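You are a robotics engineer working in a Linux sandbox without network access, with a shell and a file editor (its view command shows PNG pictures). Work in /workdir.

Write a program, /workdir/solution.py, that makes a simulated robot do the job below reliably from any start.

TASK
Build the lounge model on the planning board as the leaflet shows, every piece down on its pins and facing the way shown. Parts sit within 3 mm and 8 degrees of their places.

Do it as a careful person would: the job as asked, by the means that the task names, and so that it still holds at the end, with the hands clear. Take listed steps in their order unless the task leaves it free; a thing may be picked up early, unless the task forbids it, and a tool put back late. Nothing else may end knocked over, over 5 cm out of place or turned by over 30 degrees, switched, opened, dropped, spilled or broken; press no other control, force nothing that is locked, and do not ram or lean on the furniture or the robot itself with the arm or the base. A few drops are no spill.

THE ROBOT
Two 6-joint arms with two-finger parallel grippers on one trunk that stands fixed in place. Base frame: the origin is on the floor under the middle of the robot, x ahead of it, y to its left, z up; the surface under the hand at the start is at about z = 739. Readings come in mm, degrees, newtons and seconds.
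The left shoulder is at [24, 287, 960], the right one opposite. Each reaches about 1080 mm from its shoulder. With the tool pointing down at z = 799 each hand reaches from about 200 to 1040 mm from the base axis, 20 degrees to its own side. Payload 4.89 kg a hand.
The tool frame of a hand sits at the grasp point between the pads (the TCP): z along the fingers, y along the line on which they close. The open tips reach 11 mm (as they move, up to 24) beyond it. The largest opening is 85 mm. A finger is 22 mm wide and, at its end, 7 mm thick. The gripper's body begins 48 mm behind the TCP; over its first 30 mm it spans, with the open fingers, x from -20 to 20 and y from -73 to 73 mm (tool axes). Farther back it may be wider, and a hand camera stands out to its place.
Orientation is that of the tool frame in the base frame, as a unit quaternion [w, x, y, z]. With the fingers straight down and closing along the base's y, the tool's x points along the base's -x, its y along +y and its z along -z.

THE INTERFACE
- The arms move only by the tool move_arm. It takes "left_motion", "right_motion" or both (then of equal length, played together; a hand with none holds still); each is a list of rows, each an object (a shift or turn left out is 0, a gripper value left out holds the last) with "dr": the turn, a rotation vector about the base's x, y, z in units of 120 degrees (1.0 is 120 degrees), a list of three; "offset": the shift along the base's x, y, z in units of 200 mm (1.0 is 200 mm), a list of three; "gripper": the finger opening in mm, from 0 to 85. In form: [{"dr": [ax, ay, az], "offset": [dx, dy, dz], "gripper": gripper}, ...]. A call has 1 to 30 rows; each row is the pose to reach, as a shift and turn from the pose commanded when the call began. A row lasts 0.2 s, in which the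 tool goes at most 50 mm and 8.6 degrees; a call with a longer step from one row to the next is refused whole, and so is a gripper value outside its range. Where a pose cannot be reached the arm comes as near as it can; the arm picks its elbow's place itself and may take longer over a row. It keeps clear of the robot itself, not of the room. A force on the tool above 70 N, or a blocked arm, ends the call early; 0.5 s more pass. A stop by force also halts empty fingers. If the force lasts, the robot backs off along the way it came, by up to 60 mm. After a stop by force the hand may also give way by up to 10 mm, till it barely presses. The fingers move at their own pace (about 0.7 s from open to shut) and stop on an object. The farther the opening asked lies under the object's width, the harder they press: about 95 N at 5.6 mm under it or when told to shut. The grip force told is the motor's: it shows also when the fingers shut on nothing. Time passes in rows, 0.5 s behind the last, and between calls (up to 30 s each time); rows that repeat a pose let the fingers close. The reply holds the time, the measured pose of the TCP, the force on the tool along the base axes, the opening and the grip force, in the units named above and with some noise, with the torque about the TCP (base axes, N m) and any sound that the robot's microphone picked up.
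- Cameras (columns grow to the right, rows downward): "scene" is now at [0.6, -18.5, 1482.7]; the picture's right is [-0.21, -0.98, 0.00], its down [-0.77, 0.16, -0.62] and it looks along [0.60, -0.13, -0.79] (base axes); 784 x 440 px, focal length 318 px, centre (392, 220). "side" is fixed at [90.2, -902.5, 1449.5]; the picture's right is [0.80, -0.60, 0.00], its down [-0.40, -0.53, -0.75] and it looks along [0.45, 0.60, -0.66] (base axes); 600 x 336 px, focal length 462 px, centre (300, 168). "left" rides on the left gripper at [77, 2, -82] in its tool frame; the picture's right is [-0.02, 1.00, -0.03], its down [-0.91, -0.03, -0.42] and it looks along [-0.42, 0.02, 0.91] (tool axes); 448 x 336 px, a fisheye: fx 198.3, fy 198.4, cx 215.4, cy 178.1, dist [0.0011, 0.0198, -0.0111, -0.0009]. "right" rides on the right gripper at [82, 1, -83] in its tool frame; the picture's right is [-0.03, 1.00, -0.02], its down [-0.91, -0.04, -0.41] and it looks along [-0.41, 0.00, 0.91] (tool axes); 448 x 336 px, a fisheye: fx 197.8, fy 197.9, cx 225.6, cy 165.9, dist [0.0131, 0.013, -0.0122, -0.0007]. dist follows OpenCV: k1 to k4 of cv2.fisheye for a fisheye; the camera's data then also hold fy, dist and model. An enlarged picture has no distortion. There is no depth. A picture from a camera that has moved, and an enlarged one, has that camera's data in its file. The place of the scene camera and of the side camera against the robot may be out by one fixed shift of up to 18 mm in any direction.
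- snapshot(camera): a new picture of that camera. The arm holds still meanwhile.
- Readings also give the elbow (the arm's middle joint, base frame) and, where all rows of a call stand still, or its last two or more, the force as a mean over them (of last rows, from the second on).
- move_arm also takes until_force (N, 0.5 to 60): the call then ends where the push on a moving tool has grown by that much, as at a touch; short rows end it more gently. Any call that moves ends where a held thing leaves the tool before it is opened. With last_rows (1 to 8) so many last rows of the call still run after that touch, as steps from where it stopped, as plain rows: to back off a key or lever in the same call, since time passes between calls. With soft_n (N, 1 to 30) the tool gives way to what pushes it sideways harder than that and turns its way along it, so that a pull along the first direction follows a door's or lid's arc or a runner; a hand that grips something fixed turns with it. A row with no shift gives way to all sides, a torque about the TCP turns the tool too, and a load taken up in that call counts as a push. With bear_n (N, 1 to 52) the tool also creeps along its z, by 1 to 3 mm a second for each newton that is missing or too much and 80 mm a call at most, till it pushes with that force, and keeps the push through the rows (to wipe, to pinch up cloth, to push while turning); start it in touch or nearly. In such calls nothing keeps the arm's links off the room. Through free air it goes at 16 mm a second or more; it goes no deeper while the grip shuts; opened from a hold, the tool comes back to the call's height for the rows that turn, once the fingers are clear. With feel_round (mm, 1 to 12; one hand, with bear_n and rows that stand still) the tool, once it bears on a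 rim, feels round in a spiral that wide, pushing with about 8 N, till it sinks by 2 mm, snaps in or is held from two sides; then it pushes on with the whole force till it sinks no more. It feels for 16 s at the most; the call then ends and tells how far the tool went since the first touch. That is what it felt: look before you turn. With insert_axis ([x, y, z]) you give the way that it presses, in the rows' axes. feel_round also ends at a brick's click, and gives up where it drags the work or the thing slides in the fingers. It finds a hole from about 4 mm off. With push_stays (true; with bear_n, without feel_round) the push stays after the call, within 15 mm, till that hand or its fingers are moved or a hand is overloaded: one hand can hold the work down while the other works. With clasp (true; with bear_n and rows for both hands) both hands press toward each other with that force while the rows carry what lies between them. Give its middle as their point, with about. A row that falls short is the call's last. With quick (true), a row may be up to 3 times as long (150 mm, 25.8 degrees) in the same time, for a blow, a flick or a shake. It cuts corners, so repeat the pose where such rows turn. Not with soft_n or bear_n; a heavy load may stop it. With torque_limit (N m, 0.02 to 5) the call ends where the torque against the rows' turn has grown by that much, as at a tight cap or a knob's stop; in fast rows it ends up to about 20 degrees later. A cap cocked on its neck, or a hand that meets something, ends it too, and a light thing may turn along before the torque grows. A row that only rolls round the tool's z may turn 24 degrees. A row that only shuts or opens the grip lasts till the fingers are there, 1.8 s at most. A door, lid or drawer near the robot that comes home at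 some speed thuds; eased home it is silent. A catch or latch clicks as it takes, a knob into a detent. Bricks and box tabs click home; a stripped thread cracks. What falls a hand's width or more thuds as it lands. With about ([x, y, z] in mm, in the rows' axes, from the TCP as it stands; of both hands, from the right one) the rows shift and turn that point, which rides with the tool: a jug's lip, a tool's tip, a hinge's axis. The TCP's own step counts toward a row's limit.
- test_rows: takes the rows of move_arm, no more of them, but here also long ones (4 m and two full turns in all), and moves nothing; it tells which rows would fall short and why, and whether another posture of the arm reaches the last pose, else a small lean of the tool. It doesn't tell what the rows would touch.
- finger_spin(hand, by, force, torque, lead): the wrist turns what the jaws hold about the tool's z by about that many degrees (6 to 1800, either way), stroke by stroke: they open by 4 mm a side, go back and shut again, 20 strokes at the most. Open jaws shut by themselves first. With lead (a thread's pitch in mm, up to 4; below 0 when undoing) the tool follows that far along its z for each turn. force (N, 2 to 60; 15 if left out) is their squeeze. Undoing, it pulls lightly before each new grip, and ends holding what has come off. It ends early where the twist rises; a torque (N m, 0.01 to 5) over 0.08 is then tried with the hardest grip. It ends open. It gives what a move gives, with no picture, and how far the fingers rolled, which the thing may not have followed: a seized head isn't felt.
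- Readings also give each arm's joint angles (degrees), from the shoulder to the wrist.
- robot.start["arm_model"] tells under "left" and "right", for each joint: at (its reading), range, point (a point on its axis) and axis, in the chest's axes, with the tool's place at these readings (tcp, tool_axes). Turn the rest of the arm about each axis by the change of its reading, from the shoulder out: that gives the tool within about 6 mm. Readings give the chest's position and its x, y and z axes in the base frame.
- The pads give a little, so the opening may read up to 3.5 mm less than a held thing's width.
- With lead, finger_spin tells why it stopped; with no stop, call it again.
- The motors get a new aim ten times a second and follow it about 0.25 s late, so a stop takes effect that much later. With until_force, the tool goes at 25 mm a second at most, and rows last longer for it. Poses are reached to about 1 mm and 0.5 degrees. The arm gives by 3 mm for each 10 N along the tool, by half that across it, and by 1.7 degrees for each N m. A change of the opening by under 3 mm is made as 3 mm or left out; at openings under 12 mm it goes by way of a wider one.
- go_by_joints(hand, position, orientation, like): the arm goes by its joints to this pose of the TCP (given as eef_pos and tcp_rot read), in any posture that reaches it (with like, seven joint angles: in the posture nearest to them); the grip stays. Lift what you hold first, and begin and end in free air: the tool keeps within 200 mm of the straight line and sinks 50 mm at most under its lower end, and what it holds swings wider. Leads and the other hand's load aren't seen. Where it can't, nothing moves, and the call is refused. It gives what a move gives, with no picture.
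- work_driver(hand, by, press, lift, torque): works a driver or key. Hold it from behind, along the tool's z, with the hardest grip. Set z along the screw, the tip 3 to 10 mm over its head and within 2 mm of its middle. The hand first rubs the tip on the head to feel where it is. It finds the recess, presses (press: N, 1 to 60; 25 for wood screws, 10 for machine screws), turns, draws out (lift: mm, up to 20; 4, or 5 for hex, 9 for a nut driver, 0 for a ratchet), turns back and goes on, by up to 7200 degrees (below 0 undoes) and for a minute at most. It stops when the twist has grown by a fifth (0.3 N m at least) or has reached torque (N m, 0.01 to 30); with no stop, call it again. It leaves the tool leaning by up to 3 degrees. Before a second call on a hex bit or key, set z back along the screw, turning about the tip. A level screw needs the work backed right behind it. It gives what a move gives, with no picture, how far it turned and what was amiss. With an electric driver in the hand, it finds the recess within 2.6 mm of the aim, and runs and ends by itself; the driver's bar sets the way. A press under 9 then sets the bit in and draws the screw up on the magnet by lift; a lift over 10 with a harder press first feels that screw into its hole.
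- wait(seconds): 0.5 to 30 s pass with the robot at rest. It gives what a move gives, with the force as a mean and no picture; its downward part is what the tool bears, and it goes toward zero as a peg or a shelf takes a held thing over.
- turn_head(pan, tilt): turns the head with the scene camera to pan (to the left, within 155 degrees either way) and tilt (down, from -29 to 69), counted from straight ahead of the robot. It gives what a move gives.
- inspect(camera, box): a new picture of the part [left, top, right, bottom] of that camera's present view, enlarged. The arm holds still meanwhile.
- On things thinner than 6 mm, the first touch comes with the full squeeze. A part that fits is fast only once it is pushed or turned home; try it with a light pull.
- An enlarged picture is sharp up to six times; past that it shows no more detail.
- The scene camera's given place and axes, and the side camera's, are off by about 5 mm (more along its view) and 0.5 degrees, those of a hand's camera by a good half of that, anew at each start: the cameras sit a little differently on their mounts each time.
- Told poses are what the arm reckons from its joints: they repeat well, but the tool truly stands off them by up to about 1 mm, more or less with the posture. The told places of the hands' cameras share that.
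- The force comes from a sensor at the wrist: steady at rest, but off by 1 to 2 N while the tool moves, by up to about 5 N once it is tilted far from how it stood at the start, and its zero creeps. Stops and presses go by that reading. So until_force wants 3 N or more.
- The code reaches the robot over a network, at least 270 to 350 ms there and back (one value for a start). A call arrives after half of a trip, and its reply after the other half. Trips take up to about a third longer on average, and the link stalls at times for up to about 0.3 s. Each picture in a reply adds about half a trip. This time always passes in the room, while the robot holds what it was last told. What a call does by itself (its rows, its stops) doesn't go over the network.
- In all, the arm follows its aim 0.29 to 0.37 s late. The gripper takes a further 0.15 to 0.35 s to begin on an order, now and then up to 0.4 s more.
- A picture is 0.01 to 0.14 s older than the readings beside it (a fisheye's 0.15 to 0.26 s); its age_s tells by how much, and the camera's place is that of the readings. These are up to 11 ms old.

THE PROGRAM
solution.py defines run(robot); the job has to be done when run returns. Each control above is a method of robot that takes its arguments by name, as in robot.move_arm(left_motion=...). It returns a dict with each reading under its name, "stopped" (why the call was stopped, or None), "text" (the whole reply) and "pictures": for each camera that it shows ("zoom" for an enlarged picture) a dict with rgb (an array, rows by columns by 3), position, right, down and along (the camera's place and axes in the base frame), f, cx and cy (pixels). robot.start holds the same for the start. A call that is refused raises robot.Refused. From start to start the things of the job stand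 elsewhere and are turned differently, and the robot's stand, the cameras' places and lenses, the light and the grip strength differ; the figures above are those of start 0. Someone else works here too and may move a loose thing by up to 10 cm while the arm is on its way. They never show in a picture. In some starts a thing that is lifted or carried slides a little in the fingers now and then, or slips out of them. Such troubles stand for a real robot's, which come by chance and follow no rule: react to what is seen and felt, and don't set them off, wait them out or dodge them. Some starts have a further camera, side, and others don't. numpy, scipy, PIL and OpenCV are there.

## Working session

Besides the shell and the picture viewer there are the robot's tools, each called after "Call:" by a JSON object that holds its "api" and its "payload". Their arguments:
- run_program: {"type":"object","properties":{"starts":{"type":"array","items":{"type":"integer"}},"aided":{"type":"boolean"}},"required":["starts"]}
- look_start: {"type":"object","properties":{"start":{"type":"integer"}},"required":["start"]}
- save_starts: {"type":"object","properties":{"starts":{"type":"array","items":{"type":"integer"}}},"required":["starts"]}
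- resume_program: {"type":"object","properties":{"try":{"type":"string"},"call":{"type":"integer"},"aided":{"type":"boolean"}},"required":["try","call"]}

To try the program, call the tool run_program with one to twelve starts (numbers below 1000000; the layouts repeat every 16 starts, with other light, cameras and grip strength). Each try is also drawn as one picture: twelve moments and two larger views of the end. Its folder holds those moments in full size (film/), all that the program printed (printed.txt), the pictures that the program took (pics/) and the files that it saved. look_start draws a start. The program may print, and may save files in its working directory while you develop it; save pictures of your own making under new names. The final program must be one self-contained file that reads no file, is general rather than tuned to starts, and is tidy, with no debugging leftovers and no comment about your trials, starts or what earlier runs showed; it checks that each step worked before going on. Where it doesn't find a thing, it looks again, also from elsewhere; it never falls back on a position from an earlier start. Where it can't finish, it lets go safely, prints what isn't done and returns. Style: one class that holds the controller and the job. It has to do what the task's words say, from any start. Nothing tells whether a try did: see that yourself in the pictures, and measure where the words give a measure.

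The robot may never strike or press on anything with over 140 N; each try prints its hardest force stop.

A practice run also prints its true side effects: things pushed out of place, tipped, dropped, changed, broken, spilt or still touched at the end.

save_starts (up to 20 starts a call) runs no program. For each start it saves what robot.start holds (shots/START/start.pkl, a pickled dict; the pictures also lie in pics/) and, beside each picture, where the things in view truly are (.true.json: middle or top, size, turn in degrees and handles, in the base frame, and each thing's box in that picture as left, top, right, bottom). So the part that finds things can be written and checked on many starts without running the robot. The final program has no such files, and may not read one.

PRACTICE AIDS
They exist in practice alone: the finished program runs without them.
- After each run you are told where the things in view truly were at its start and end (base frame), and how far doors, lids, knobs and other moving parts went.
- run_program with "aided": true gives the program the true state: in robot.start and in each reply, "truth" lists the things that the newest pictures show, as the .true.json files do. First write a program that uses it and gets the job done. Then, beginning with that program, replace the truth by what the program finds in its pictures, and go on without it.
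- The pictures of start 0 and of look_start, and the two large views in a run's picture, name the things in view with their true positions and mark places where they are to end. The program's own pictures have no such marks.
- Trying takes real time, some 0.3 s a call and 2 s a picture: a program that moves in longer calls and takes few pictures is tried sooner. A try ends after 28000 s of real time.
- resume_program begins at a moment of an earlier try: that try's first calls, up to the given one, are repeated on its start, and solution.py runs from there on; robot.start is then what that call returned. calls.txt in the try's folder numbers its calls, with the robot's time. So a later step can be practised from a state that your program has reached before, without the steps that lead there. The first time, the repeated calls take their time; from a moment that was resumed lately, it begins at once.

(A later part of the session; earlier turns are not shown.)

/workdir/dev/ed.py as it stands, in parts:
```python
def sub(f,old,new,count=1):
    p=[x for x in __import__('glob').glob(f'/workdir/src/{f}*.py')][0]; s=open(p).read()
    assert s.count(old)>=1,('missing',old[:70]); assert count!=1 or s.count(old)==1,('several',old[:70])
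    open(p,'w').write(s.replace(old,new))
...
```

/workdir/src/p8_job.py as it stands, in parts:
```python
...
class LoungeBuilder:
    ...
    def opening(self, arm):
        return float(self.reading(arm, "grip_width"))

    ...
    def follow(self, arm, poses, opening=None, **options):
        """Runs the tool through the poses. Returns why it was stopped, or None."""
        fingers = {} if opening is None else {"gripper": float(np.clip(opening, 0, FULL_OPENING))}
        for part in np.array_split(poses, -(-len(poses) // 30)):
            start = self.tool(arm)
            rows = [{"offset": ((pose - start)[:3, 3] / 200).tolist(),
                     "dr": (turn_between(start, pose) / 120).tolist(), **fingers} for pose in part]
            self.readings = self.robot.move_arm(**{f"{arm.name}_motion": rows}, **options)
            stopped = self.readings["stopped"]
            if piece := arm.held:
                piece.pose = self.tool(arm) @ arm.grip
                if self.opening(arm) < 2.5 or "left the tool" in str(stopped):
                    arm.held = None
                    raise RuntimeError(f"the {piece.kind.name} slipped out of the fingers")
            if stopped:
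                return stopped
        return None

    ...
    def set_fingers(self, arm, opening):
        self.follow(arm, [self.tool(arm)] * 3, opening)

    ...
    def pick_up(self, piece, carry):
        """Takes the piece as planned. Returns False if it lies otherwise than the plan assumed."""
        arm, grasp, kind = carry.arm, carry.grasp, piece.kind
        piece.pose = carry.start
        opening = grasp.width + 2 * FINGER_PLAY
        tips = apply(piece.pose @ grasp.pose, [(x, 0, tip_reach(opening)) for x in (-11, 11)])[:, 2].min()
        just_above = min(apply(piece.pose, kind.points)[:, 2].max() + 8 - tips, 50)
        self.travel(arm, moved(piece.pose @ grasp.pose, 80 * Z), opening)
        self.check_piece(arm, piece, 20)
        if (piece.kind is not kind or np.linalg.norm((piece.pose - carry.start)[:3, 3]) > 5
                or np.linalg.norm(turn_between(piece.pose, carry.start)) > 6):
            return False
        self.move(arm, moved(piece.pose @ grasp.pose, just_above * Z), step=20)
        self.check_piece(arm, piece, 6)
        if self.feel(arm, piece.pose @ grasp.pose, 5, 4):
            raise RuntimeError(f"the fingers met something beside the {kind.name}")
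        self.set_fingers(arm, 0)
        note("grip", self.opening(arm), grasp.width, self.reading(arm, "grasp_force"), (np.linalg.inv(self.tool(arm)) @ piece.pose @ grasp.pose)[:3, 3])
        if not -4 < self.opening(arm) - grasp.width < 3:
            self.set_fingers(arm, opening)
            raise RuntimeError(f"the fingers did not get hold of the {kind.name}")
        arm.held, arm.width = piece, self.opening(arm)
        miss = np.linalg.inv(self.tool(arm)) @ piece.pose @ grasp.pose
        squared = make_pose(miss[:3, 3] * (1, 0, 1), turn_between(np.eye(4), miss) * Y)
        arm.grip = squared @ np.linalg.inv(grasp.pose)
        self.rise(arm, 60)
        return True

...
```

```bash
cd /workdir && cat src/p5_search.py src/p6_arm.py src/p7_plan.py
```

```text
# ------------------------------------------------------------------ finding pieces

FAIR_MATCH = 0.52
SIDE_SHADE = 0.35  # upright faces are about this much darker in tone than level ones


def cropped(view, point, radius, grain):
    """The part of a view around a point, with pixels of this size there."""
    zoom = pixel_size(view, point) / grain
    size = np.full(2, int(2 * radius / grain))
    corner = project(view, point) - size / 2 / zoom
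    image = read_image(view.image, corner + (pixel_grid(3 * size) - 1) / 3 / zoom)
    image = cv2.resize(image, size, interpolation=cv2.INTER_AREA)
    return Record(**{**vars(view), "image": image, "size": size, "f": view.f * zoom,
                     "centre": (view.centre - corner) * zoom, "edges": edge_pattern(tones_of(image))})


def tone_slopes(tones):
    smooth = cv2.GaussianBlur(tones * np.float32((0.7, 1, 1)), None, 0.8)
    return np.array([cv2.Sobel(smooth, -1, 1, 0), cv2.Sobel(smooth, -1, 0, 1)]) / 8


def edge_pattern(tones):
    """The slopes of the tones across and down, with all clear edges made equally strong."""
    slopes = tone_slopes(tones)
    energy = cv2.GaussianBlur((slopes ** 2).sum((0, 3)), None, 1.0)
    return slopes / np.sqrt(energy + 0.03 ** 2)[..., None]


def painted(view, pixels, bodies, ground):
    """The pattern of edges that the bodies make in these pixels, and which solids show there."""
    hits, upness = shown(view, pixels, bodies)
    tones = np.float32([TONES[part.stuff] for solids, _ in bodies for part in solids] + [TONES[ground]])[hits]
    tones[..., 0] += SIDE_SHADE * (upness - 0.75) * (hits >= 0)
    return edge_pattern(tones), hits


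def likeness(crop, kind, pose, reach, ground="table", around=()):
    """How like the piece the crop looks at best, up to 1, when the piece is slid by up to reach;
    and the pose where it does."""
    pixels = project(crop, apply(pose, kind.points))
    low, high = pixels.min(0).astype(int) - 3, pixels.max(0).astype(int) + 5
    if (high - low > crop.size).any():
        return 0, pose
    pattern, hits = painted(crop, pixel_grid(high, low), [(kind.solids, pose), *around], ground)
    covered = cv2.dilate(np.float32((hits >= 0) & (hits < len(kind.solids))), np.ones((3, 3)), iterations=2)
    pattern *= covered[..., None]
    product = sum(cv2.matchTemplate(seen, drawn, cv2.TM_CCORR) for seen, drawn in zip(crop.edges, pattern))
    energy = cv2.matchTemplate((crop.edges ** 2).sum((0, 3)), covered, cv2.TM_CCORR)
    shifts = pixel_grid(product.shape[::-1]) - low
    scores = 2 * product / (energy + (pattern ** 2).sum() + 1)
    scores[np.linalg.norm(shifts, axis=2) * pixel_size(crop, pose[:3, 3]) > reach] = -1
    middle = apply(pose, kind.middle)
    found = on_level(crop, project(crop, middle) + shifts.reshape(-1, 2)[scores.argmax()], middle[2])
    return float(scores.max()), moved(pose, found - middle)


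def scan_table(view, table, known):
    """Where the view shows the bare table, and where small things other than the known bodies
    stand on it, each with the stuffs that it may be made of. The table is smooth and grey."""
    grain = 2.0
    zoom = min(pixel_size(view, on_level(view, view.size / 2, table)) / grain, 1)
    tones = tones_of(cv2.resize(view.image, None, fx=zoom, fy=zoom, interpolation=cv2.INTER_AREA))
    pixels = (pixel_grid(tones.shape[1::-1]) + 0.5) / zoom - 0.5
    places = on_level(view, pixels, table)
    open_to_view = shown(view, pixels, [*known, *view.screens])[0] < 0
    open_to_view &= (np.abs(places - TABLE_MIDDLE)[..., :2] < (500, 850)).all(2)
    roughness = np.linalg.norm(tone_slopes(tones), axis=(0, 3))
    smooth = roughness < 0.008 + 2.5 * np.percentile(roughness, 30)
    areas, _ = ndimage.label(ndimage.binary_erosion(smooth & open_to_view, iterations=2))
    sizes = np.bincount(areas[(areas > 0) & (np.linalg.norm(places - TABLE_MIDDLE, axis=2) < 520)], minlength=1)
    if sizes.max() <= 1000:
        return np.zeros((0, 3)), []
    grey = np.median(tones[areas == sizes.argmax()], 0)
    bare = np.isin(areas, [area for area in np.flatnonzero(sizes > 1000) if
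                           np.linalg.norm((np.median(tones[areas == area], 0) - grey) * (0.15, 1, 1)) < 0.13])
    share = cv2.GaussianBlur(np.float32(bare), None, 20)[..., None]
    ground = cv2.GaussianBlur(tones * bare[..., None], None, 20) / np.maximum(share, 1e-6)
    light, red, yellow = np.moveaxis(tones - ground, 2, 0)
    colours = {("fabric", "cream"): (light + yellow > 0.2) & (red < 0.35), ("wood", "rust"): red > 0.3,
               ("blue",): red + yellow < -0.4, ("black",): (light < -0.6) & (red < 0.15)}
    within = cv2.fillConvexPoly(np.uint8(bare), cv2.convexHull(cv2.findNonZero(np.uint8(bare))), 1) > 0
    within &= open_to_view & ~ndimage.binary_dilation(bare, iterations=3) & (share[..., 0] > 1e-4)
    specks = []
    for stuffs, coloured in colours.items():
        depth = ndimage.distance_transform_edt(cv2.medianBlur(np.uint8(within & coloured), 3)) * grain
        while depth.max() > 4.2:
            row, column = np.unravel_index(depth.argmax(), depth.shape)
            if depth.max() < 45:
                specks.append((on_level(view, pixels[row, column], table + 15), stuffs))
            cv2.circle(depth, (int(column), int(row)), int(max(28, 1.4 * depth.max()) / grain), 0, -1)
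    return places[bare], specks


def guesses(view, kind, point, level, reach, rests, ground="table", known=()):
    """The likeliest poses, with their likeness, of a piece that rests on that level near the point.
    The edges of known bodies are left out of account."""
    crop = cropped(view, point, 1.3 * kind.radius + reach + 8, np.clip(kind.radius / 20, 1.4, 2.2))
    if known:
        pattern, _ = painted(crop, pixel_grid(crop.size), known, "table")
        crop.edges *= 1 - np.minimum(np.linalg.norm(pattern, axis=(0, 3)), 1)[..., None]
    found = []
    for rest in rests:
        upright = abs(rest[2, 2]) > 0.99
        for turn in np.arange(0, 360 / (kind.similar or 360) if upright else 360, 10 if kind.radius > 50 else 15):
            pose = make_pose((0, 0, level), turn * Z) @ rest
            middle = apply(pose, kind.middle)
            pose = moved(pose, on_level(view, project(view, point), middle[2]) - middle)
            found.append(likeness(crop, kind, pose, reach, ground))
    return sorted(found, key=lambda guess: -guess[0])


def examine(view, kinds, pose, reaches, around=(), ground="table", lead=0.0):
    """Fits a piece to the view and tells from its details which of these kinds of the same outline
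    it is and which way it faces. The quality of the match goes up to 1. The lead tells how clearly
    the choice won; the one passed in counts for the first kind in the given pose."""
    kind = kinds[0]
    shows_turn = kind.alike or abs(pose[2, 2]) < 0.9
    fit = fit_pose([view], kind.shape, pose, reaches, (20, 20, 0, 0, 0, 20 if shows_turn else 0), around, ground)
    crop = cropped(view, apply(fit.pose, kind.middle), 1.4 * kind.radius + 10, 1.0)
    choices = [(other, fit.pose @ make_pose(turn=turn * Z))
               for other in kinds for turn in range(0, 360 // (kind.alike or 1), 360 // (kind.similar or 1))]
    scores = np.array([likeness(crop, *choice, 1.5, ground)[0] for choice in choices] + [0])
    quality = 0.6 * scores.max() + 0.4 * fit.support
    scores[0] += lead
    kind, pose = choices[scores[:-1].argmax()]
    return Record(kind=kind, pose=pose, quality=quality, lead=np.ptp(np.sort(scores)[-2:]))


def overlap(first, second):
    """Whether two pieces would take up the same space."""
    gaps = KDTree(apply(first.pose, first.kind.skin)[:, :2]).query(apply(second.pose, second.kind.skin)[:, :2])[0]
    return np.mean(gaps < 2.5) * len(gaps) > 0.2 * min(len(gaps), len(first.kind.skin))


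def find_pieces(view, kit, specks, table, around):
    """The upright pieces at these specks, the surest first."""
    found = []
    for (point, stuffs), kind in itertools.product(specks, kit.values()):
        if kind is kind.twins[0] and kind.solids[0].stuff in stuffs:
            score, pose = guesses(view, kind, point, table, max(25, 0.9 * kind.radius), [np.eye(4)])[0]
            if score > 0.3:
                found.append(examine(view, kind.twins, pose, (4, 2), around))
    pieces = []
    for piece in sorted(found, key=lambda piece: -piece.quality - 0.08 * np.log(len(piece.kind.skin))):
        if piece.quality > FAIR_MATCH and not any(overlap(piece, other) for other in pieces):
            pieces.append(piece)
    return pieces


def intrudes(kind, pose, around, table):
    """Whether a piece in this pose would reach well into the table or into other bodies."""
    core = apply(pose, np.concatenate([part.middle + share * (part.points[::-(-len(part.points) // 24)] - part.middle)
                                       for part in kind.shape for share in (0.3, 0.7)]))
    return core[:, 2].min() < table or any(
        (apply(np.linalg.inv(frame), core) @ part.planes[:, :3].T + part.planes[:, 3]).max(1).min() < 0
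        for solids, frame in around for part in solids if part.radius > 10 and part.stuff != "black")


def settle(views, kind, pose, reaches, around, table):
    """Fits a piece to several views, with freedom to shift and turn every way."""
    middle = make_pose(kind.middle)
    fit = fit_pose(views, kind.centred, pose @ middle, reaches, (20, 20, 20, 20, 20, 20 if kind.alike else 0),
                   around, spacing=2.5, axes=pose[:3, :3])
    pose = fit.pose @ np.linalg.inv(middle)
    crops = [cropped(view, fit.pose[:3, 3], 1.4 * kind.radius + 10, 1.2) for view in views]
    quality = 0.6 * np.mean([likeness(crop, kind, pose, 1.3, around=around)[0] for crop in crops]) + 0.4 * fit.support
    return Record(kind=kind, pose=pose, lead=0.0, quality=quality * min(fit.seen / 0.6, 1) - intrudes(kind, pose, around, table))


def hunt(views, kind, spot, radius, around, table):
    """The best match for a piece that may lie any way up, and on top of things, near the spot."""
    def at_best_height(view, pose):
        middle = apply(pose, kind.middle)
        ray = middle - view.pose[:3, 3]
        poses = [moved(pose, ray / ray[2] * rise) for rise in range(-20, 45, 8)]
        crops = [cropped(other, middle, 1.4 * kind.radius + 55, 2.0) for other in views if other is not view]
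        return max(poses, key=lambda pose: sum(likeness(crop, kind, pose, 4, around=around)[0] for crop in crops))

    def turned_over(piece, turn):
        return piece.pose @ make_pose(kind.middle, turn) @ make_pose(-kind.middle)

    found = []
    for view, ground in itertools.product(views, ("table", "board")):
        for _, pose in guesses(view, kind, spot, table + BOARD_THICKNESS, radius, kind.rests, ground, around)[:3]:
            found.append(settle(views, kind, at_best_height(view, pose), (7, 4, 2), around, table))
    for angles in ((-25, 25), (90, 180, 270), (90, 180, 270), (0,)):
        best = max(found, key=lambda piece: piece.quality)
        note("  hunt", best.quality)
        found += [settle(views, kind, turned_over(best, angle * axis), (6, 3, 1.5), around, table)
                  for axis in np.eye(3) for angle in angles]
    return max(found, key=lambda piece: piece.quality)


# ------------------------------------------------------------------ arms and hands

SIDES = {"left": 1, "right": -1}
UPPER_ARM, FOREARM, WRIST_ASIDE, WRIST_BACK, TOOL_LENGTH = 425, 392, 134, 100, 242
SPANS = (150, 810)  # from the shoulder to the forearm's end
ROLL_LIMIT = 168
MOST_INWARD = 53  # swung farther across, the upper arm meets the trunk
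ROW_TURN = 8.0
FULL_OPENING = 85
FINGER_PLAY = 4  # between each open finger and the piece


def cross(a, b):
    return np.array([a[1] * b[2] - a[2] * b[1], a[2] * b[0] - a[0] * b[2], a[0] * b[1] - a[1] * b[0]])


def posture(arm, place, way):
    """How the arm stands with the TCP at this place and the fingers pointing this way. Its
    links are given by their two ends and their radius."""
    wrist = place - TOOL_LENGTH * way
    x, y, _ = wrist - arm.shoulder
    bearing = np.arctan2(y, x) + arm.side * np.arcsin(WRIST_ASIDE / max(np.hypot(x, y), WRIST_ASIDE))
    across = np.array([-np.sin(bearing), np.cos(bearing), 0])
    aside = arm.side * WRIST_ASIDE * across
    neck = unit(cross(way, across))
    knuckle = wrist - WRIST_BACK * neck
    line = knuckle + aside - arm.shoulder
    span = np.linalg.norm(line)
    along = (span ** 2 + UPPER_ARM ** 2 - FOREARM ** 2) / (2 * span)
    rise = np.sqrt(max(UPPER_ARM ** 2 - along ** 2, 0))
    elbow = arm.shoulder + (along * line + rise * cross(line, across)) / span
    links = [(arm.shoulder - aside, elbow - aside, 60), (elbow, knuckle + aside, 45),
             (knuckle + 1.1 * aside, knuckle, 50), (knuckle, wrist, 50), (wrist, place - 125 * way, 42)]
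    spare = min(span - SPANS[0], SPANS[1] + 2 - span, cross(line, across)[2] - 60, 200 * (0.92 - abs(way @ across)),
                4 * (MOST_INWARD + arm.side * np.degrees(bearing)))
    return Record(neck=neck, across=across, links=links, span=span, spare=spare)


def tool_pose(arm, place, way, roll):
    """The tool's pose; at roll 0 the camera is on the side of the forearm."""
    way = unit(way)
    x = -make_pose(turn=-roll * way)[:3, :3] @ posture(arm, np.asarray(place, float), way).neck
    pose = make_pose(place)
    pose[:3, :3] = np.array([x, cross(way, x), way]).T
    return pose


def roll_of(arm, pose):
    x, _, way, place = pose[:3].T
    neck = posture(arm, place, way).neck
    return np.degrees(np.arctan2(x @ cross(way, neck), -x @ neck))


def reach_to_spare(arm, pose):
    """How far the pose lies within the arm's limits; below zero it is out of reach."""
    return min(posture(arm, pose[:3, 3], pose[:3, 2]).spare, ROLL_LIMIT - abs(roll_of(arm, pose)))


def canted(arm, tool, pivot=None):
    """The tool's pose, tipped outward about the pivot or the TCP if the arm is too short for it."""
    about = make_pose(tool[:3, 3] if pivot is None else pivot)
    for _ in range(8):
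        stand = posture(arm, tool[:3, 3], tool[:3, 2])
        if stand.span < SPANS[1] + 0.5:
            break
        angle = min(np.degrees((stand.span - SPANS[1]) / TOOL_LENGTH), 3)
        tool = moved(about, turn=-angle * stand.across) @ np.linalg.inv(about) @ tool
    return tool


def glide(arm, start, end, step):
    """Poses, one for each row, along the straight line; the wrist never winds past its stop."""
    ends = [np.r_[pose[:3, 3], pose[:3, 2], roll_of(arm, pose)] for pose in (start, end)]
    count = int(np.linalg.norm(end[:3, 3] - start[:3, 3]) / step) + 1
    while True:
        poses = [canted(arm, tool_pose(arm, state[:3], state[3:6], state[6]))
                 for state in np.linspace(*ends, count + 1)]
        turn = max(np.degrees(np.linalg.norm(a[:3, :3] - b[:3, :3]) / 2 ** 0.5) for a, b in zip(poses, poses[1:]))
        if turn <= ROW_TURN or count > 200:
            return poses[1:]
        count = int(count * turn / ROW_TURN) + 1


def tip_reach(opening):
    """How far the finger tips stand beyond the TCP; they swing on links as they close."""
    return np.sqrt(57.5 ** 2 - (opening / 2 - 5.6) ** 2) - 33


def hand_boxes(opening, play):
    """The half of the hand at positive y as boxes in the tool's frame: the finger from its tip
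    back, with room to move by play, the body, a lug and the camera."""
    half, tip = opening / 2, tip_reach(opening)
    return np.array([[(-11, 11), (half - play / 2, half + play + 7), (tip - 38, tip)],
                     [(-11, 11), (half, half + play + 13), (tip - 40, tip - 6)],
                     [(-20, 20), (half, half + play + 33), (tip - 70, tip - 40)],
                     [(-20, 20), (-73, 73), (-100, -48)],
                     [(-55, 40), (-30, 30), (-125, -82)],
                     [(0, 106), (-18, 18), (-118, -78)]])


def hand_screen(tool, opening):
    """The fingers and the gripper's body as they stand in a camera's way."""
    boxes = hand_boxes(opening, 0)[:4] + [(-1, 1), (-0.5, 1), (-1, 1)]
    return [block("hand", xs, side * ys[::side], zs) for xs, ys, zs in boxes for side in (1, -1)], tool


def box_distances(points, box):
    """How far the points lie outside a box, given by its limits; below zero for those within."""
    beyond = np.maximum(box[:, 0] - points, points - box[:, 1])
    return np.linalg.norm(np.maximum(beyond, 0), axis=1) + np.minimum(beyond.max(1), 0)


def hand_clearance(points, tool, opening, limit=50):
    """The gap between the hand and the nearest of the points, up to the limit."""
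    local = (points - tool[:3, 3]) @ tool[:3, :3]
    local[:, 1] = np.abs(local[:, 1])
    local = local[(local[:, 2] < tip_reach(opening) + limit) & (local[:, 1] < 76 + limit)]
    for box in hand_boxes(opening, FINGER_PLAY):
        near = local[(local[:, 2] < box[2, 1] + limit) & (np.abs(local[:, 0]) < np.abs(box[0]).max() + limit)]
        limit = box_distances(near, box).min(initial=limit)
    return limit


def link_clearance(points, arm, tool, limit=50):
    """The gap between the arm's links and the nearest of the points, up to the limit."""
    for start, end, radius in posture(arm, tool[:3, 3], tool[:3, 2]).links:
        near = points[points[:, 2] > min(start[2], end[2]) - radius - limit] - start
        share = np.clip(near @ (end - start) / np.sum((end - start) ** 2), 0, 1)
        limit = (np.linalg.norm(near - share[:, None] * (end - start), axis=1) - radius).min(initial=limit)
    return limit


def arm_clearance(points, arm, tool, opening, limit=50):
    return hand_clearance(points, tool, opening, link_clearance(points, arm, tool, limit))


def zoom_box(lens, way, spread):
    """The part of a camera's picture around a direction in its own axes; spread is the tangent
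    of the half angle."""
    size = np.array(lens["rgb"].shape[1::-1])
    if lens.get("model") == "fisheye":
        angle = np.radians(angle_between(way, Z))
        middle = unit(way[:2]) * angle * np.polyval([*lens["dist"][::-1], 1], angle ** 2)
        half = np.arctan(spread) * np.ones(2)
    else:
        middle, half = way[:2] / way[2], spread * size / size[1]
    half = np.minimum(lens["f"] * half, size / 2)
    middle = np.clip(lens["f"] * middle + (lens["cx"], lens["cy"]), half, size - half)
    return np.clip(np.r_[middle - half, middle + half], 0, np.r_[size, size]).round(1).tolist()


# -------------------------------------------------------------------------- planning

REGRIP_COST = 5
MOST_CANT = 10


def grasps_of(kind):
    """The ways of holding a piece: the tool's pose in the piece's frame, the width between the
    fingers, and a cost that grows as the pads get less hold."""
    grasps = []
    for middle, half, axes in kind.holds:
        for axis, sign, lean in itertools.product(axes, (1, -1), range(0, 360, 15)):
            closing = np.eye(3)["xyz".index(axis)]
            width = 2 * half @ closing
            face = np.stack(np.meshgrid(*[[0] if c else np.arange(0.5 - h, h) for c, h in zip(closing, half)]), -1)
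            way = make_pose(turn=lean * closing)[:3, :3] @ (X if axis == "z" else -Z)
            frame = make_pose(middle)
            frame[:3, :3] = np.array([cross(sign * closing, way), sign * closing, way]).T
            face, skin = face.reshape(-1, 3) @ frame[:3, :3], (kind.skin - middle) @ frame[:3, :3]
            beside, between = skin[np.abs(skin[:, 1]) > width / 2 + 1.5], skin[np.abs(skin[:, 0]) < 23]
            for bite in range(-8, 13, 2):
                contact = np.sum((np.abs(face[:, 0]) < 11) & (face[:, 2] < bite))
                tool = make_pose((bite - tip_reach(width)) * Z)
                if contact > 50 and between[:, 2].min() > tool[2, 3] - 44 and hand_clearance(beside, tool, width, 5) > 3:
                    grasps.append(Record(pose=frame @ tool, width=width, contact=min(contact, 350),
                                         lever=np.linalg.norm((middle - kind.balance)[:2])))
    most = max(grasp.contact for grasp in grasps)
    for grasp in grasps:
        grasp.cost = 2.5 * np.log(most / grasp.contact) + (grasp.lever / 25) ** 2
    return grasps


def shortfall(value, wanted):
    return max(1 - value / wanted, 0) ** 2


def within(points, place, distance):
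    return points[np.linalg.norm((points - place)[:, :2], axis=1) < distance]


def table_clearance(tool, opening, table):
    """The gap between the hand and the table."""
    boxes = hand_boxes(opening, FINGER_PLAY)
    upward = tool[2, :3] * (1, -np.sign(tool[2, 1]), 1)
    return tool[2, 3] + (boxes * upward[:, None]).min(2).sum(1).min() - table


def holding_costs(arms, grasps, pose, scene):
    """For each arm and grasp, how awkward it is to hold a piece in this pose; infinite where it
    cannot be done. The scene gives the table's level and points on the things and on the room."""
    costs = np.full((len(arms), len(grasps)), np.inf)
    things = within(scene.things, pose[:3, 3], 170)
    for column, grasp in enumerate(grasps):
        tool = pose @ grasp.pose
        if tool[2, 2] > -0.48 or (gap := table_clearance(tool, grasp.width, scene.table)) < 1.5:
            continue
        if (gap := min(gap, hand_clearance(things, tool, grasp.width, 6))) < 1:
            continue
        for row, arm in enumerate(arms):
            reaching = canted(arm, tool)
            cant, spare = angle_between(tool[:3, 2], reaching[:3, 2]), reach_to_spare(arm, reaching)
            if spare >= 0 and cant < MOST_CANT:
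                costs[row, column] = ((angle_between(tool[:3, 2], -Z) / 28) ** 2 + (cant / 2) ** 2
                                      + 4 * shortfall(gap - cant / 3, 6) + shortfall(spare, 25)
                                      + (roll_of(arm, tool) / 250) ** 2
                                      + 12 * shortfall(arm_clearance(scene.room, arm, reaching, grasp.width, 35), 35))
    return costs


def plan_carry(arms, grasps, starts, goals, stops, scene):
    """The first leg of the easiest way to bring a piece from where it lies, given as all its same
    poses, to one of the goals; it may be set down at stops to change the grip or the hand."""
    def costs_at(poses):
        return np.array([holding_costs(arms, grasps, pose, scene) for pose in poses])

    holding = np.array([grasp.cost for grasp in grasps])
    taking, leaving = costs_at(starts) + holding, costs_at(goals)
    least = taking.min() + leaving.min()
    if stops and (taking.min(0) + leaving.min(0)).min() > least + REGRIP_COST:
        at_goals, at_stops = leaving, costs_at(stops)
        for _ in range(3):
            onward = (at_stops + holding + leaving.min(0)).min((1, 2), keepdims=True) + REGRIP_COST
            leaving = np.concatenate([at_goals, at_stops + onward])
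    total = taking.min(0) + leaving.min(0)
    arm, grasp = np.unravel_index(total.argmin(), total.shape)
    end = leaving[:, arm, grasp].argmin()
    return Record(cost=total.min(), least=least, arm=arms[arm], grasp=grasps[grasp],
                  start=starts[taking[:, arm, grasp].argmin()], end=[*goals, *stops][end], last=end < len(goals))


def plan_route(arm, start, end, opening, scene):
    """Stops on a way through free air: the lowest that keeps the arm and its load clear."""
    things = scene.things[scene.things[:, 2] > scene.table + 8][::3]

    def margins(tool):
        near = within(things, tool[:3, 3], 200)
        gap = hand_clearance(near, tool, opening, 20)
        if arm.held:
            gap = box_distances(apply(np.linalg.inv(tool @ arm.grip), near), arm.held.kind.box).min(initial=gap)
        return np.array([gap, arm_clearance(scene.room, arm, tool, opening, 35), min(reach_to_spare(arm, tool), 0)])

    def lifted(tool, height, pull):
        return moved(tool, max(scene.table + height - tool[2, 3], 0) * Z + pull * unit((arm.home - tool[:3, 3]) * (1, 1, 0)))

    wanted = np.minimum(margins(start), margins(end)) - 3
    routes = []
    for height, pull in itertools.product((0, 110, 150, 220, 320, 440), (0, 70, 180)):
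        stops = [lifted(start, height, pull), lifted(end, height, pull), end]
        poses = [pose for a, b in zip([start, *stops], stops) for pose in glide(arm, a, b, 20)]
        routes.append((np.max([wanted - margins(pose) for pose in poses]), stops))
        if routes[-1][0] <= 0:
            break
    note("route", len(routes), min(route[0] for route in routes))
    return min(routes, key=lambda route: route[0])[1]
```

```bash
cd /workdir/dev && for f in build.py devtail.py ed.py lib.py replay.py dr.py t10.py t11.py probe12.py ends.py sum.sh q1.py; do echo "=== $f"; cat $f; done
```

```text
=== build.py
import glob,sys,re
text=''.join(open(f).read() for f in sorted(glob.glob('/workdir/src/p*.py')))
if 'final' in sys.argv:
    text=''.join(l for l in text.splitlines(True) if not l.lstrip().startswith('note('))
else:
    for f in sys.argv[1:]: text+='\n\n'+open(f).read()
    text+=open('/workdir/dev/devtail.py').read()
compile(text,'solution.py','exec')
open('/workdir/solution.py','w').write(text.rstrip()+'\n'); print(len(text.splitlines()),'lines')
=== devtail.py


# ---- development only
import pickle as _pickle, time as _time


class _Logged:
    def __init__(self, robot):
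        self._robot, self.start, self.Refused = robot, robot.start, robot.Refused
        self._file = open("calls.pkl", "wb")
        self._put("start", {}, robot.start)

    def _put(self, name, args, reply):
        if isinstance(reply, dict):
            reply = dict(reply)
            reply["pictures"] = {k: dict(p, rgb=cv2.imencode(".png", p["rgb"], [cv2.IMWRITE_PNG_COMPRESSION, 1])[1])
                                 for k, p in (reply.get("pictures") or {}).items()}
        _pickle.dump((name, args, reply), self._file)
        self._file.flush()

    def __getattr__(self, name):
        def call(**args):
            global _calls
            try:
                reply = getattr(self._robot, name)(**args)
            except self.Refused as error:
                self._put(name, args, str(error))
                raise
            _calls += 1
            self._put(name, args, reply)
            return reply
        return call


_calls = 0
_notes = None


def note(*words):
    global _notes
    _notes = _notes or open("notes.txt", "w")
    with np.printoptions(precision=2, suppress=True, linewidth=200):
        print(_calls, *["%.2f" % w if isinstance(w, (float, np.floating)) else w for w in words], file=_notes, flush=True)


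_run = run


def run(robot):
    began = _time.time(), _time.process_time()
    try:
        _run(_Logged(robot))
    finally:
        print("real %.0f cpu %.0f calls %d" % (_time.time() - began[0], _time.process_time() - began[1], _calls))
=== ed.py
def sub(f,old,new,count=1):
    p=[x for x in __import__('glob').glob(f'/workdir/src/{f}*.py')][0]; s=open(p).read()
    assert s.count(old)>=1,('missing',old[:70]); assert count!=1 or s.count(old)==1,('several',old[:70])
    open(p,'w').write(s.replace(old,new))
def redef(f,name,new):
    import re
    p=[x for x in __import__('glob').glob(f'/workdir/src/{f}*.py')][0]; s=open(p).read()
    m=re.search(r'^( *)def %s\(.*\n(?:(?:\1 .*)?\n)*'%name,s,re.M); assert m,name
    old=m.group(0); tail=old[len(old.rstrip('\n')):]
    open(p,'w').write(s[:m.start()]+(new.strip('\n')+tail if new.strip() else '')+s[m.end():])
=== lib.py
import glob,time,sys
for _f in sorted(glob.glob('/workdir/src/p*.py')): exec(compile(open(_f).read(),_f,'exec'))
from ld import *
np.set_printoptions(suppress=True,linewidth=200,formatter={'float':'{:6.2f}'.format})
def rgb(v): return np.clip(v.image-BLACK_LEVEL,0,255).astype(np.uint8)
def draw(im,v,body,col=(0,255,0),r=10,sp=2):
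    l=outline(v,body,[],sp,'table')
    for u in l.pixels: cv2.circle(im,(int(u[0]*16),int(u[1]*16)),r,col,-1,cv2.LINE_AA,4)
def note(*a): print(*["%.2f" % w if isinstance(w, (float, np.floating)) else w for w in a])
def calls(run):
    f=open(f'/workdir/runs/{run}/calls.pkl','rb')
    while 1:
        try: n,a,r=pickle.load(f)
        except EOFError: return
        if isinstance(r,dict):
            for p in r['pictures'].values(): p['rgb']=cv2.imdecode(p['rgb'],1)
        yield n,a,r
def views_of(run):
    V=[]; truth={}
    for n,a,r in calls(run):
        if 'left_eef_pos' in r: rd=r
        for t in r.get('truth') or []: truth[t['name'],tuple(t['centre'])]=t
        if n=='inspect':
            v=make_view(r['pictures']['zoom']); v.camera=h=a['camera']
            if h!='scene': v.screens=[hand_screen(make_pose(rd[h+'_eef_pos'],Rotation.from_quat(np.roll(rd[h+'_tcp_rot'],-1)).as_rotvec(degrees=True)),rd[h+'_grip_width'])]
            V.append(v)
    return V,list(truth.values())
def topview(pan,z,cloud,c=3):
    g=np.stack(np.meshgrid(np.arange(1300,150,-c),np.arange(950,-950,-c),[z],indexing='ij'),-1)[:,:,0].astype(float)
    px=project(pan,g); im=read_image(rgb(pan),px)*in_picture(pan,px)[...,None].astype(np.uint8)
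    for p in cloud[np.argsort(cloud[:,2])]:
        col=cv2.applyColorMap(np.uint8([[np.clip((p[2]-z)/400*255,0,255)]]),cv2.COLORMAP_JET)[0,0,::-1]
        cv2.circle(im,(int((950-p[1])/c),int((1300-p[0])/c)),2,col.tolist(),-1)
    return im
def true_pose(t): return make_pose([*t['centre'][:2],t['foot_top_z'][0]],t['yaw']*Z)
=== replay.py
"""Replays a logged run against the present sources: python3 replay.py RUN [-q]"""
from lib import *
class Done(BaseException): pass
class Fake:
    class Refused(Exception): pass
    def __init__(s,run,upto=1e9): s.it=calls(run); s.start=next(s.it)[2]; s.n=0; s.upto=upto
    def __getattr__(s,name):
        def call(**a):
            if s.n>=s.upto: raise Done('upto')
            try: n,args,r=next(s.it)
            except StopIteration: raise Done('end of log')
            if n!=name: raise Done(f'diverged at {s.n+1}: {name} vs logged {n}')
            if isinstance(r,str): raise s.Refused(r)
            s.n+=1; return r
        return call
if __name__=='__main__':
    r=Fake(sys.argv[1]); b=LoungeBuilder(r)
    try: b.build()
    except Done as e: print(e)
=== dr.py
from lib import *
def drops():
    D=[]
    for s in (130,131,132,134,143):
        L=pickle.load(open(f'/workdir/runs/012_start{s}/drops.pkl','rb'))
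        kit=make_kit(L[0]['scale']); plate=make_board(L[0]['scale'])
        for d in L:
            d=Record(**d); d.s=s; d.kit=kit; d.kind=kit[d.name]; d.plate=plate
            for v in d.views: v.image=np.float32(v.image)+BLACK_LEVEL
            D.append(d)
    return D
def around_of(d):
    return [(d.plate+[p for n,q in d.built for p in resized(d.kit[n].solids,1,q)],d.board)]+[(d.kit[n].solids,q) for n,q in d.loose if np.linalg.norm(q[:3,3]-d.spot)<260]
if __name__=='__main__':
    S=[]
    for i,d in enumerate(drops()):
        im=rgb(d.views[1]).copy(); cv2.putText(im,f'{i} {d.name}',(5,35),0,1.2,(255,0,0),3); S.append(im)
    sheet(S,8,250,gain=1)
=== t10.py
from dr import *
import lib
D=drops(); part=int(sys.argv[1]); only=[int(a) for a in sys.argv[2:]]
Q=[]; lib.note=lambda *a: Q.append(round(float(a[1]),2))
for i,d in enumerate(D):
    if (only.index(i) if i in only else i)%2!=part or only and i not in only: continue
    t=time.time(); Q.clear(); p=hunt(d.views,d.kind,d.spot,120,around_of(d),d.table)
    m=apply(p.pose,d.kind.middle)
    print('%2d %-15s q %.2f'%(i,d.name,p.quality),m-[0,0,d.table],'tilt %3.0f'%angle_between(p.pose[:3,2],Z),Q,'%.0fs'%(time.time()-t),flush=True)
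    pickle.dump(p.pose,open(f'/tmp/hunt{i}.pkl','wb'))
=== t11.py
from dr import *
D=drops(); S=[]; only=[int(a) for a in sys.argv[1:]]
for i,d in enumerate(D):
    if only and i not in only: continue
    pose=pickle.load(open(f'/tmp/hunt{i}.pkl','rb'))
    for v in (d.views if only else d.views[::2]):
        r=d.kind.radius*1.2+6; c=cropped(v,apply(pose,d.kind.middle),r,r/80); im=rgb(c).copy(); im=np.uint8(np.clip(im*(120/im.mean()),0,255)); draw(im,c,(d.kind.solids,pose),r=8,sp=3)
        cv2.putText(im,str(i),(2,16),0,.6,(255,0,0),2); S.append(im)
sheet(S,12 if not only else 9,160,gain=1)
=== probe12.py
def run(robot):
    import pickle
    b = LoungeBuilder(robot); b.survey()
    rng = np.random.default_rng(int(b.board[0, 3] * 100))
    k = int(rng.choice([1, 3, 5, 7, 9, 12]))
    for _ in range(30):
        if len(b.built) >= k: break
        try: b.advance()
        except RuntimeError as e:
            print(e); b.withdraw(); b.take_stock(b.overview())
    steps = {PLAN[s][0]: s for s in range(len(b.built), 19)}
    names = list(steps); names = names[:2] + list(rng.permutation(names[2:]))
    D = []
    for name in names:
        if len(D) >= 8: break
        try:
            kind = b.kit[name]; piece = [p for p in b.loose if p.kind is kind][0]
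            goals = same_poses(kind, b.board @ b.place_of(steps[name]))
            carry = plan_carry(b.arms, grasps_of(kind), same_poses(kind, piece.pose), goals, [], b.scene(piece))
            if not np.isfinite(carry.cost) or not b.pick_up(piece, carry): continue
            arm = carry.arm
            end = canted(arm, moved(carry.end @ np.linalg.inv(arm.grip), 50 * Z))
            stops = [b.tool(arm), *plan_route(arm, b.tool(arm), end, arm.width, b.scene(piece))]
            poses = [p for s, e in zip(stops, stops[1:]) for p in glide(arm, s, e, 40)]
            n = max(len(poses) - int(rng.choice([2, 3, 4, 5, 6, 8])), 1)
            b.follow(arm, poses[:n]); arm.held = None
            b.follow(arm, poses[n:n + 4], arm.width + 14)
            pose = b.tool(arm) @ arm.grip
            b.loose = [p for p in b.loose if p is not piece]
            spot = np.r_[pose[:2, 3], b.table + 20]
            views = b.views_around(spot)
            for v in views: v.image = np.uint8(v.image - BLACK_LEVEL)
            D.append(dict(name=str(name), spot=spot, views=views, board=b.board, scale=b.scale, table=b.table, call=_calls,
                          built=[(p.kind.name, p.pose) for p in b.built], loose=[(p.kind.name, p.pose) for p in b.loose]))
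            note("DROP", name, spot)
        except (RuntimeError, IndexError) as e:
            print(e); b.withdraw()
    b.withdraw(); b.overview()
    pickle.dump(D, open("drops.pkl", "wb"))
    b.look(None, b.board[:3, 3], 170)
=== ends.py
from ld import *
import sys,glob
S=[]
for r in sorted(glob.glob(f'/workdir/runs/{sys.argv[1]}_start*')):
    f=sorted(glob.glob(r+'/pics/*_zoom.png'),key=lambda f:int(f.split('/')[-1].split('_')[0]))[-1]; im=cv2.imread(f)[...,::-1]
    im=im[:,im.shape[1]//2-min(300,im.shape[1]//2):im.shape[1]//2+300].copy(); cv2.putText(im,r.split('start')[-1],(5,35),0,1.2,(255,255,0),2); S.append(im)
sheet(S,min(len(S),3) if len(S)!=4 else 2,(510,374),gain=1.15)
=== sum.sh
#!/bin/bash
# sum.sh RUNNO [START..]: steps that were not plain
n=$1; shift
for d in /workdir/runs/${n}_start*; do s=${d##*start}; if [ $# -gt 0 ] && [[ ! " $* " =~ " $s " ]]; then continue; fi
python3 - $d <<'P'
import sys,re
d=sys.argv[1]; out=[]
for l in open(d+'/notes.txt'):
    w=l.split()
    if len(w)<2: continue
    if w[1]=='PLAN':
        m=re.search(r'PLAN (\d+) (.*?) \[.*?\] (\w+) (\S+) (\w+).*lean (\S+)',l); out.append(['@%s #%s %s %s c%s l%d%s'%(w[0],m[1],m[2],m[3][0],m[4],float(m[6]),'' if m[5]=='True' else ' via')])
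    elif w[1]=='pushed': out[-1].append(float(re.search(r'\] (\S+)',l)[1]))
    elif w[1]=='TROUBLE':
        if not out: out.append(['start'])
        out[-1].append('!'+' '.join(w[2:])[-28:])
odd=[' '.join('%.1f'%x if isinstance(x,float) else x for x in o) for o in out if not(len(o)==2 and isinstance(o[1],float) and abs(o[1])<1.2)]
print(d.split('start')[-1],':',' | '.join(odd)[:1100])
P
done
=== q1.py
from lib import *
run=sys.argv[1]; a,b=int(sys.argv[2]),int(sys.argv[3])
S=[]
for i,(n,args,r) in enumerate(calls(run)):
    if i<a: continue
    if i>b: break
    if n=='inspect':
        im=r['pictures']['zoom']['rgb'].copy(); cv2.putText(im,str(i),(5,35),0,1.2,(255,255,0),2); S.append(im)
        print(i,n,args['camera'])
    elif isinstance(r,dict) and 'left_eef_pos' in r:
        h='left' if 'left_motion' in args else 'right'
        print(i,n,h,len(args.get(h+'_motion',[])),{k:v for k,v in args.items() if 'motion' not in k},'t',r['clock'],r[h+'_eef_pos'],'w',r[h+'_grip_width'],'g',r[h+'_grasp_force'],'F',r[h+'_wrist_force'],'T',r[h+'_wrist_torque'],(r['stopped'] or '')[:40])
    else: print(i,n,str(r)[:200])
if S: sheet(S[:12],4,(400,400))
```

```bash
cd /workdir && cp -r src bak/src_012 && cd dev && export OMP_NUM_THREADS=1 OPENBLAS_NUM_THREADS=1 && cat > /tmp/e.py <<'E'
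from ed import *
sub('p8','self.set_fingers(arm, 0)','self.set_fingers(arm, grasp.width - SQUEEZE)')
sub('p8','if self.opening(arm) < 2.5 or "left the tool"','if self.opening(arm) < arm.width - SQUEEZE / 2 or "left the tool"')
sub('p6','FINGER_PLAY = 4  # between each open finger and the piece\n','FINGER_PLAY = 4  # between each open finger and the piece\nSQUEEZE = 6  # the opening asked lies this far under the width of a piece\n')
E
PYTHONPATH=. python3 /tmp/e.py && python3 build.py && python3 t11.py && cat ld.py; grep -h " grip " ../runs/010_*/notes.txt | head -40
```

```text
1631 lines
import pickle,cv2,numpy as np
def load(run):
    d=pickle.load(open(f'/workdir/runs/{run}/log.pkl','rb'))
    for e in d['log']: e['pic']['rgb']=cv2.imdecode(e['pic']['rgb'],1)
    return d
def sheet(L,cols,size,out='a',gain=1.3):
    if np.isscalar(size): size=(size,size)
    L=[cv2.resize(np.clip(i*gain,0,255).astype(np.uint8),size,interpolation=cv2.INTER_AREA) for i in L]
    while len(L)%cols: L.append(L[0]*0)
    cv2.imwrite(f'/workdir/pics/{out}.png',np.vstack([np.hstack(L[i:i+cols]) for i in range(0,len(L),cols)])[...,::-1])
def last(start):
    import glob
    return sorted(glob.glob(f'/workdir/runs/*start{start}'))[-1].split('/')[-1]
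88 grip 49.70 49.56 22.2 [0.14 0.29 0.72]
104 grip 49.70 49.56 21.3 [0.02 0.18 0.22]
120 grip 49.70 49.56 20.8 [-0.6   0.02  0.71]
136 grip 49.70 49.56 20.4 [-0.18 -0.12  0.42]
152 grip 49.70 49.56 21.1 [-0.43 -0.07  0.31]
168 grip 49.70 49.56 20.6 [ 0.58 -0.37  0.82]
181 grip 49.70 49.56 21.0 [0.04 0.04 0.02]
198 grip 16.00 15.86 24.6 [-0.19 -0.19  0.35]
248 grip 16.00 15.86 24.2 [0.41 0.03 0.05]
265 grip 16.00 15.86 24.2 [ 0.11 -0.43 -0.05]
314 grip 16.00 15.86 24.8 [-0.06  0.06 -0.25]
330 grip 14.80 14.87 23.7 [-0.17 -0.98  0.35]
346 grip 14.80 14.87 24.2 [0.34 0.46 0.65]
362 grip 14.80 14.87 23.4 [-0.55  0.33  0.05]
411 grip 14.80 14.87 23.4 [ 0.2  -0.27  0.35]
427 grip 14.80 14.87 23.9 [0.06 0.34 0.15]
443 grip 14.80 14.87 24.2 [ 0.52  0.1  -0.06]
459 grip 14.80 14.87 23.5 [-0.56  0.36 -0.03]
476 grip 41.20 41.63 20.0 [0.48 0.23 0.83]
494 grip 51.60 51.54 22.8 [-0.36  0.36 -0.63]
510 grip 33.10 32.90 22.6 [ 0.41 -0.59  0.4 ]
527 grip 25.60 25.77 24.4 [-0.16 -0.14  0.18]
543 grip 49.10 49.56 20.0 [ 0.28 -0.18  0.17]
88 grip 50.70 50.69 34.9 [0.19 0.34 0.  ]
116 grip 50.70 50.69 34.8 [0.58 0.07 0.3 ]
132 grip 50.70 50.69 35.1 [0.04 0.57 0.2 ]
149 grip 50.70 50.69 34.7 [-0.3   0.27  0.54]
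166 grip 50.70 50.69 34.9 [0.35 0.13 0.35]
182 grip 16.30 16.22 38.6 [ 0.26 -0.47  0.14]
199 grip 16.30 16.22 38.8 [-0.21  0.03  0.04]
216 grip 15.20 15.21 32.6 [0.45 0.38 0.65]
232 grip 15.20 15.21 34.4 [0.33 0.06 0.35]
249 grip 15.20 15.21 34.9 [-0.28  0.01  1.12]
265 grip 15.20 15.21 34.5 [-0.44  0.5  -0.22]
281 grip 49.60 49.68 34.9 [-0.12  0.52 -0.51]
295 grip 15.20 15.21 34.4 [-0.19  0.23 -0.15]
312 grip 42.90 42.58 34.5 [ 0.35 -0.17  0.46]
329 grip 52.90 52.72 34.9 [ 0.33 -0.46  0.24]
346 grip 34.00 33.66 35.3 [-0.34  0.38 -0.1 ]
365 grip 26.30 26.36 35.5 [-0.23 -0.1  -0.14]
```

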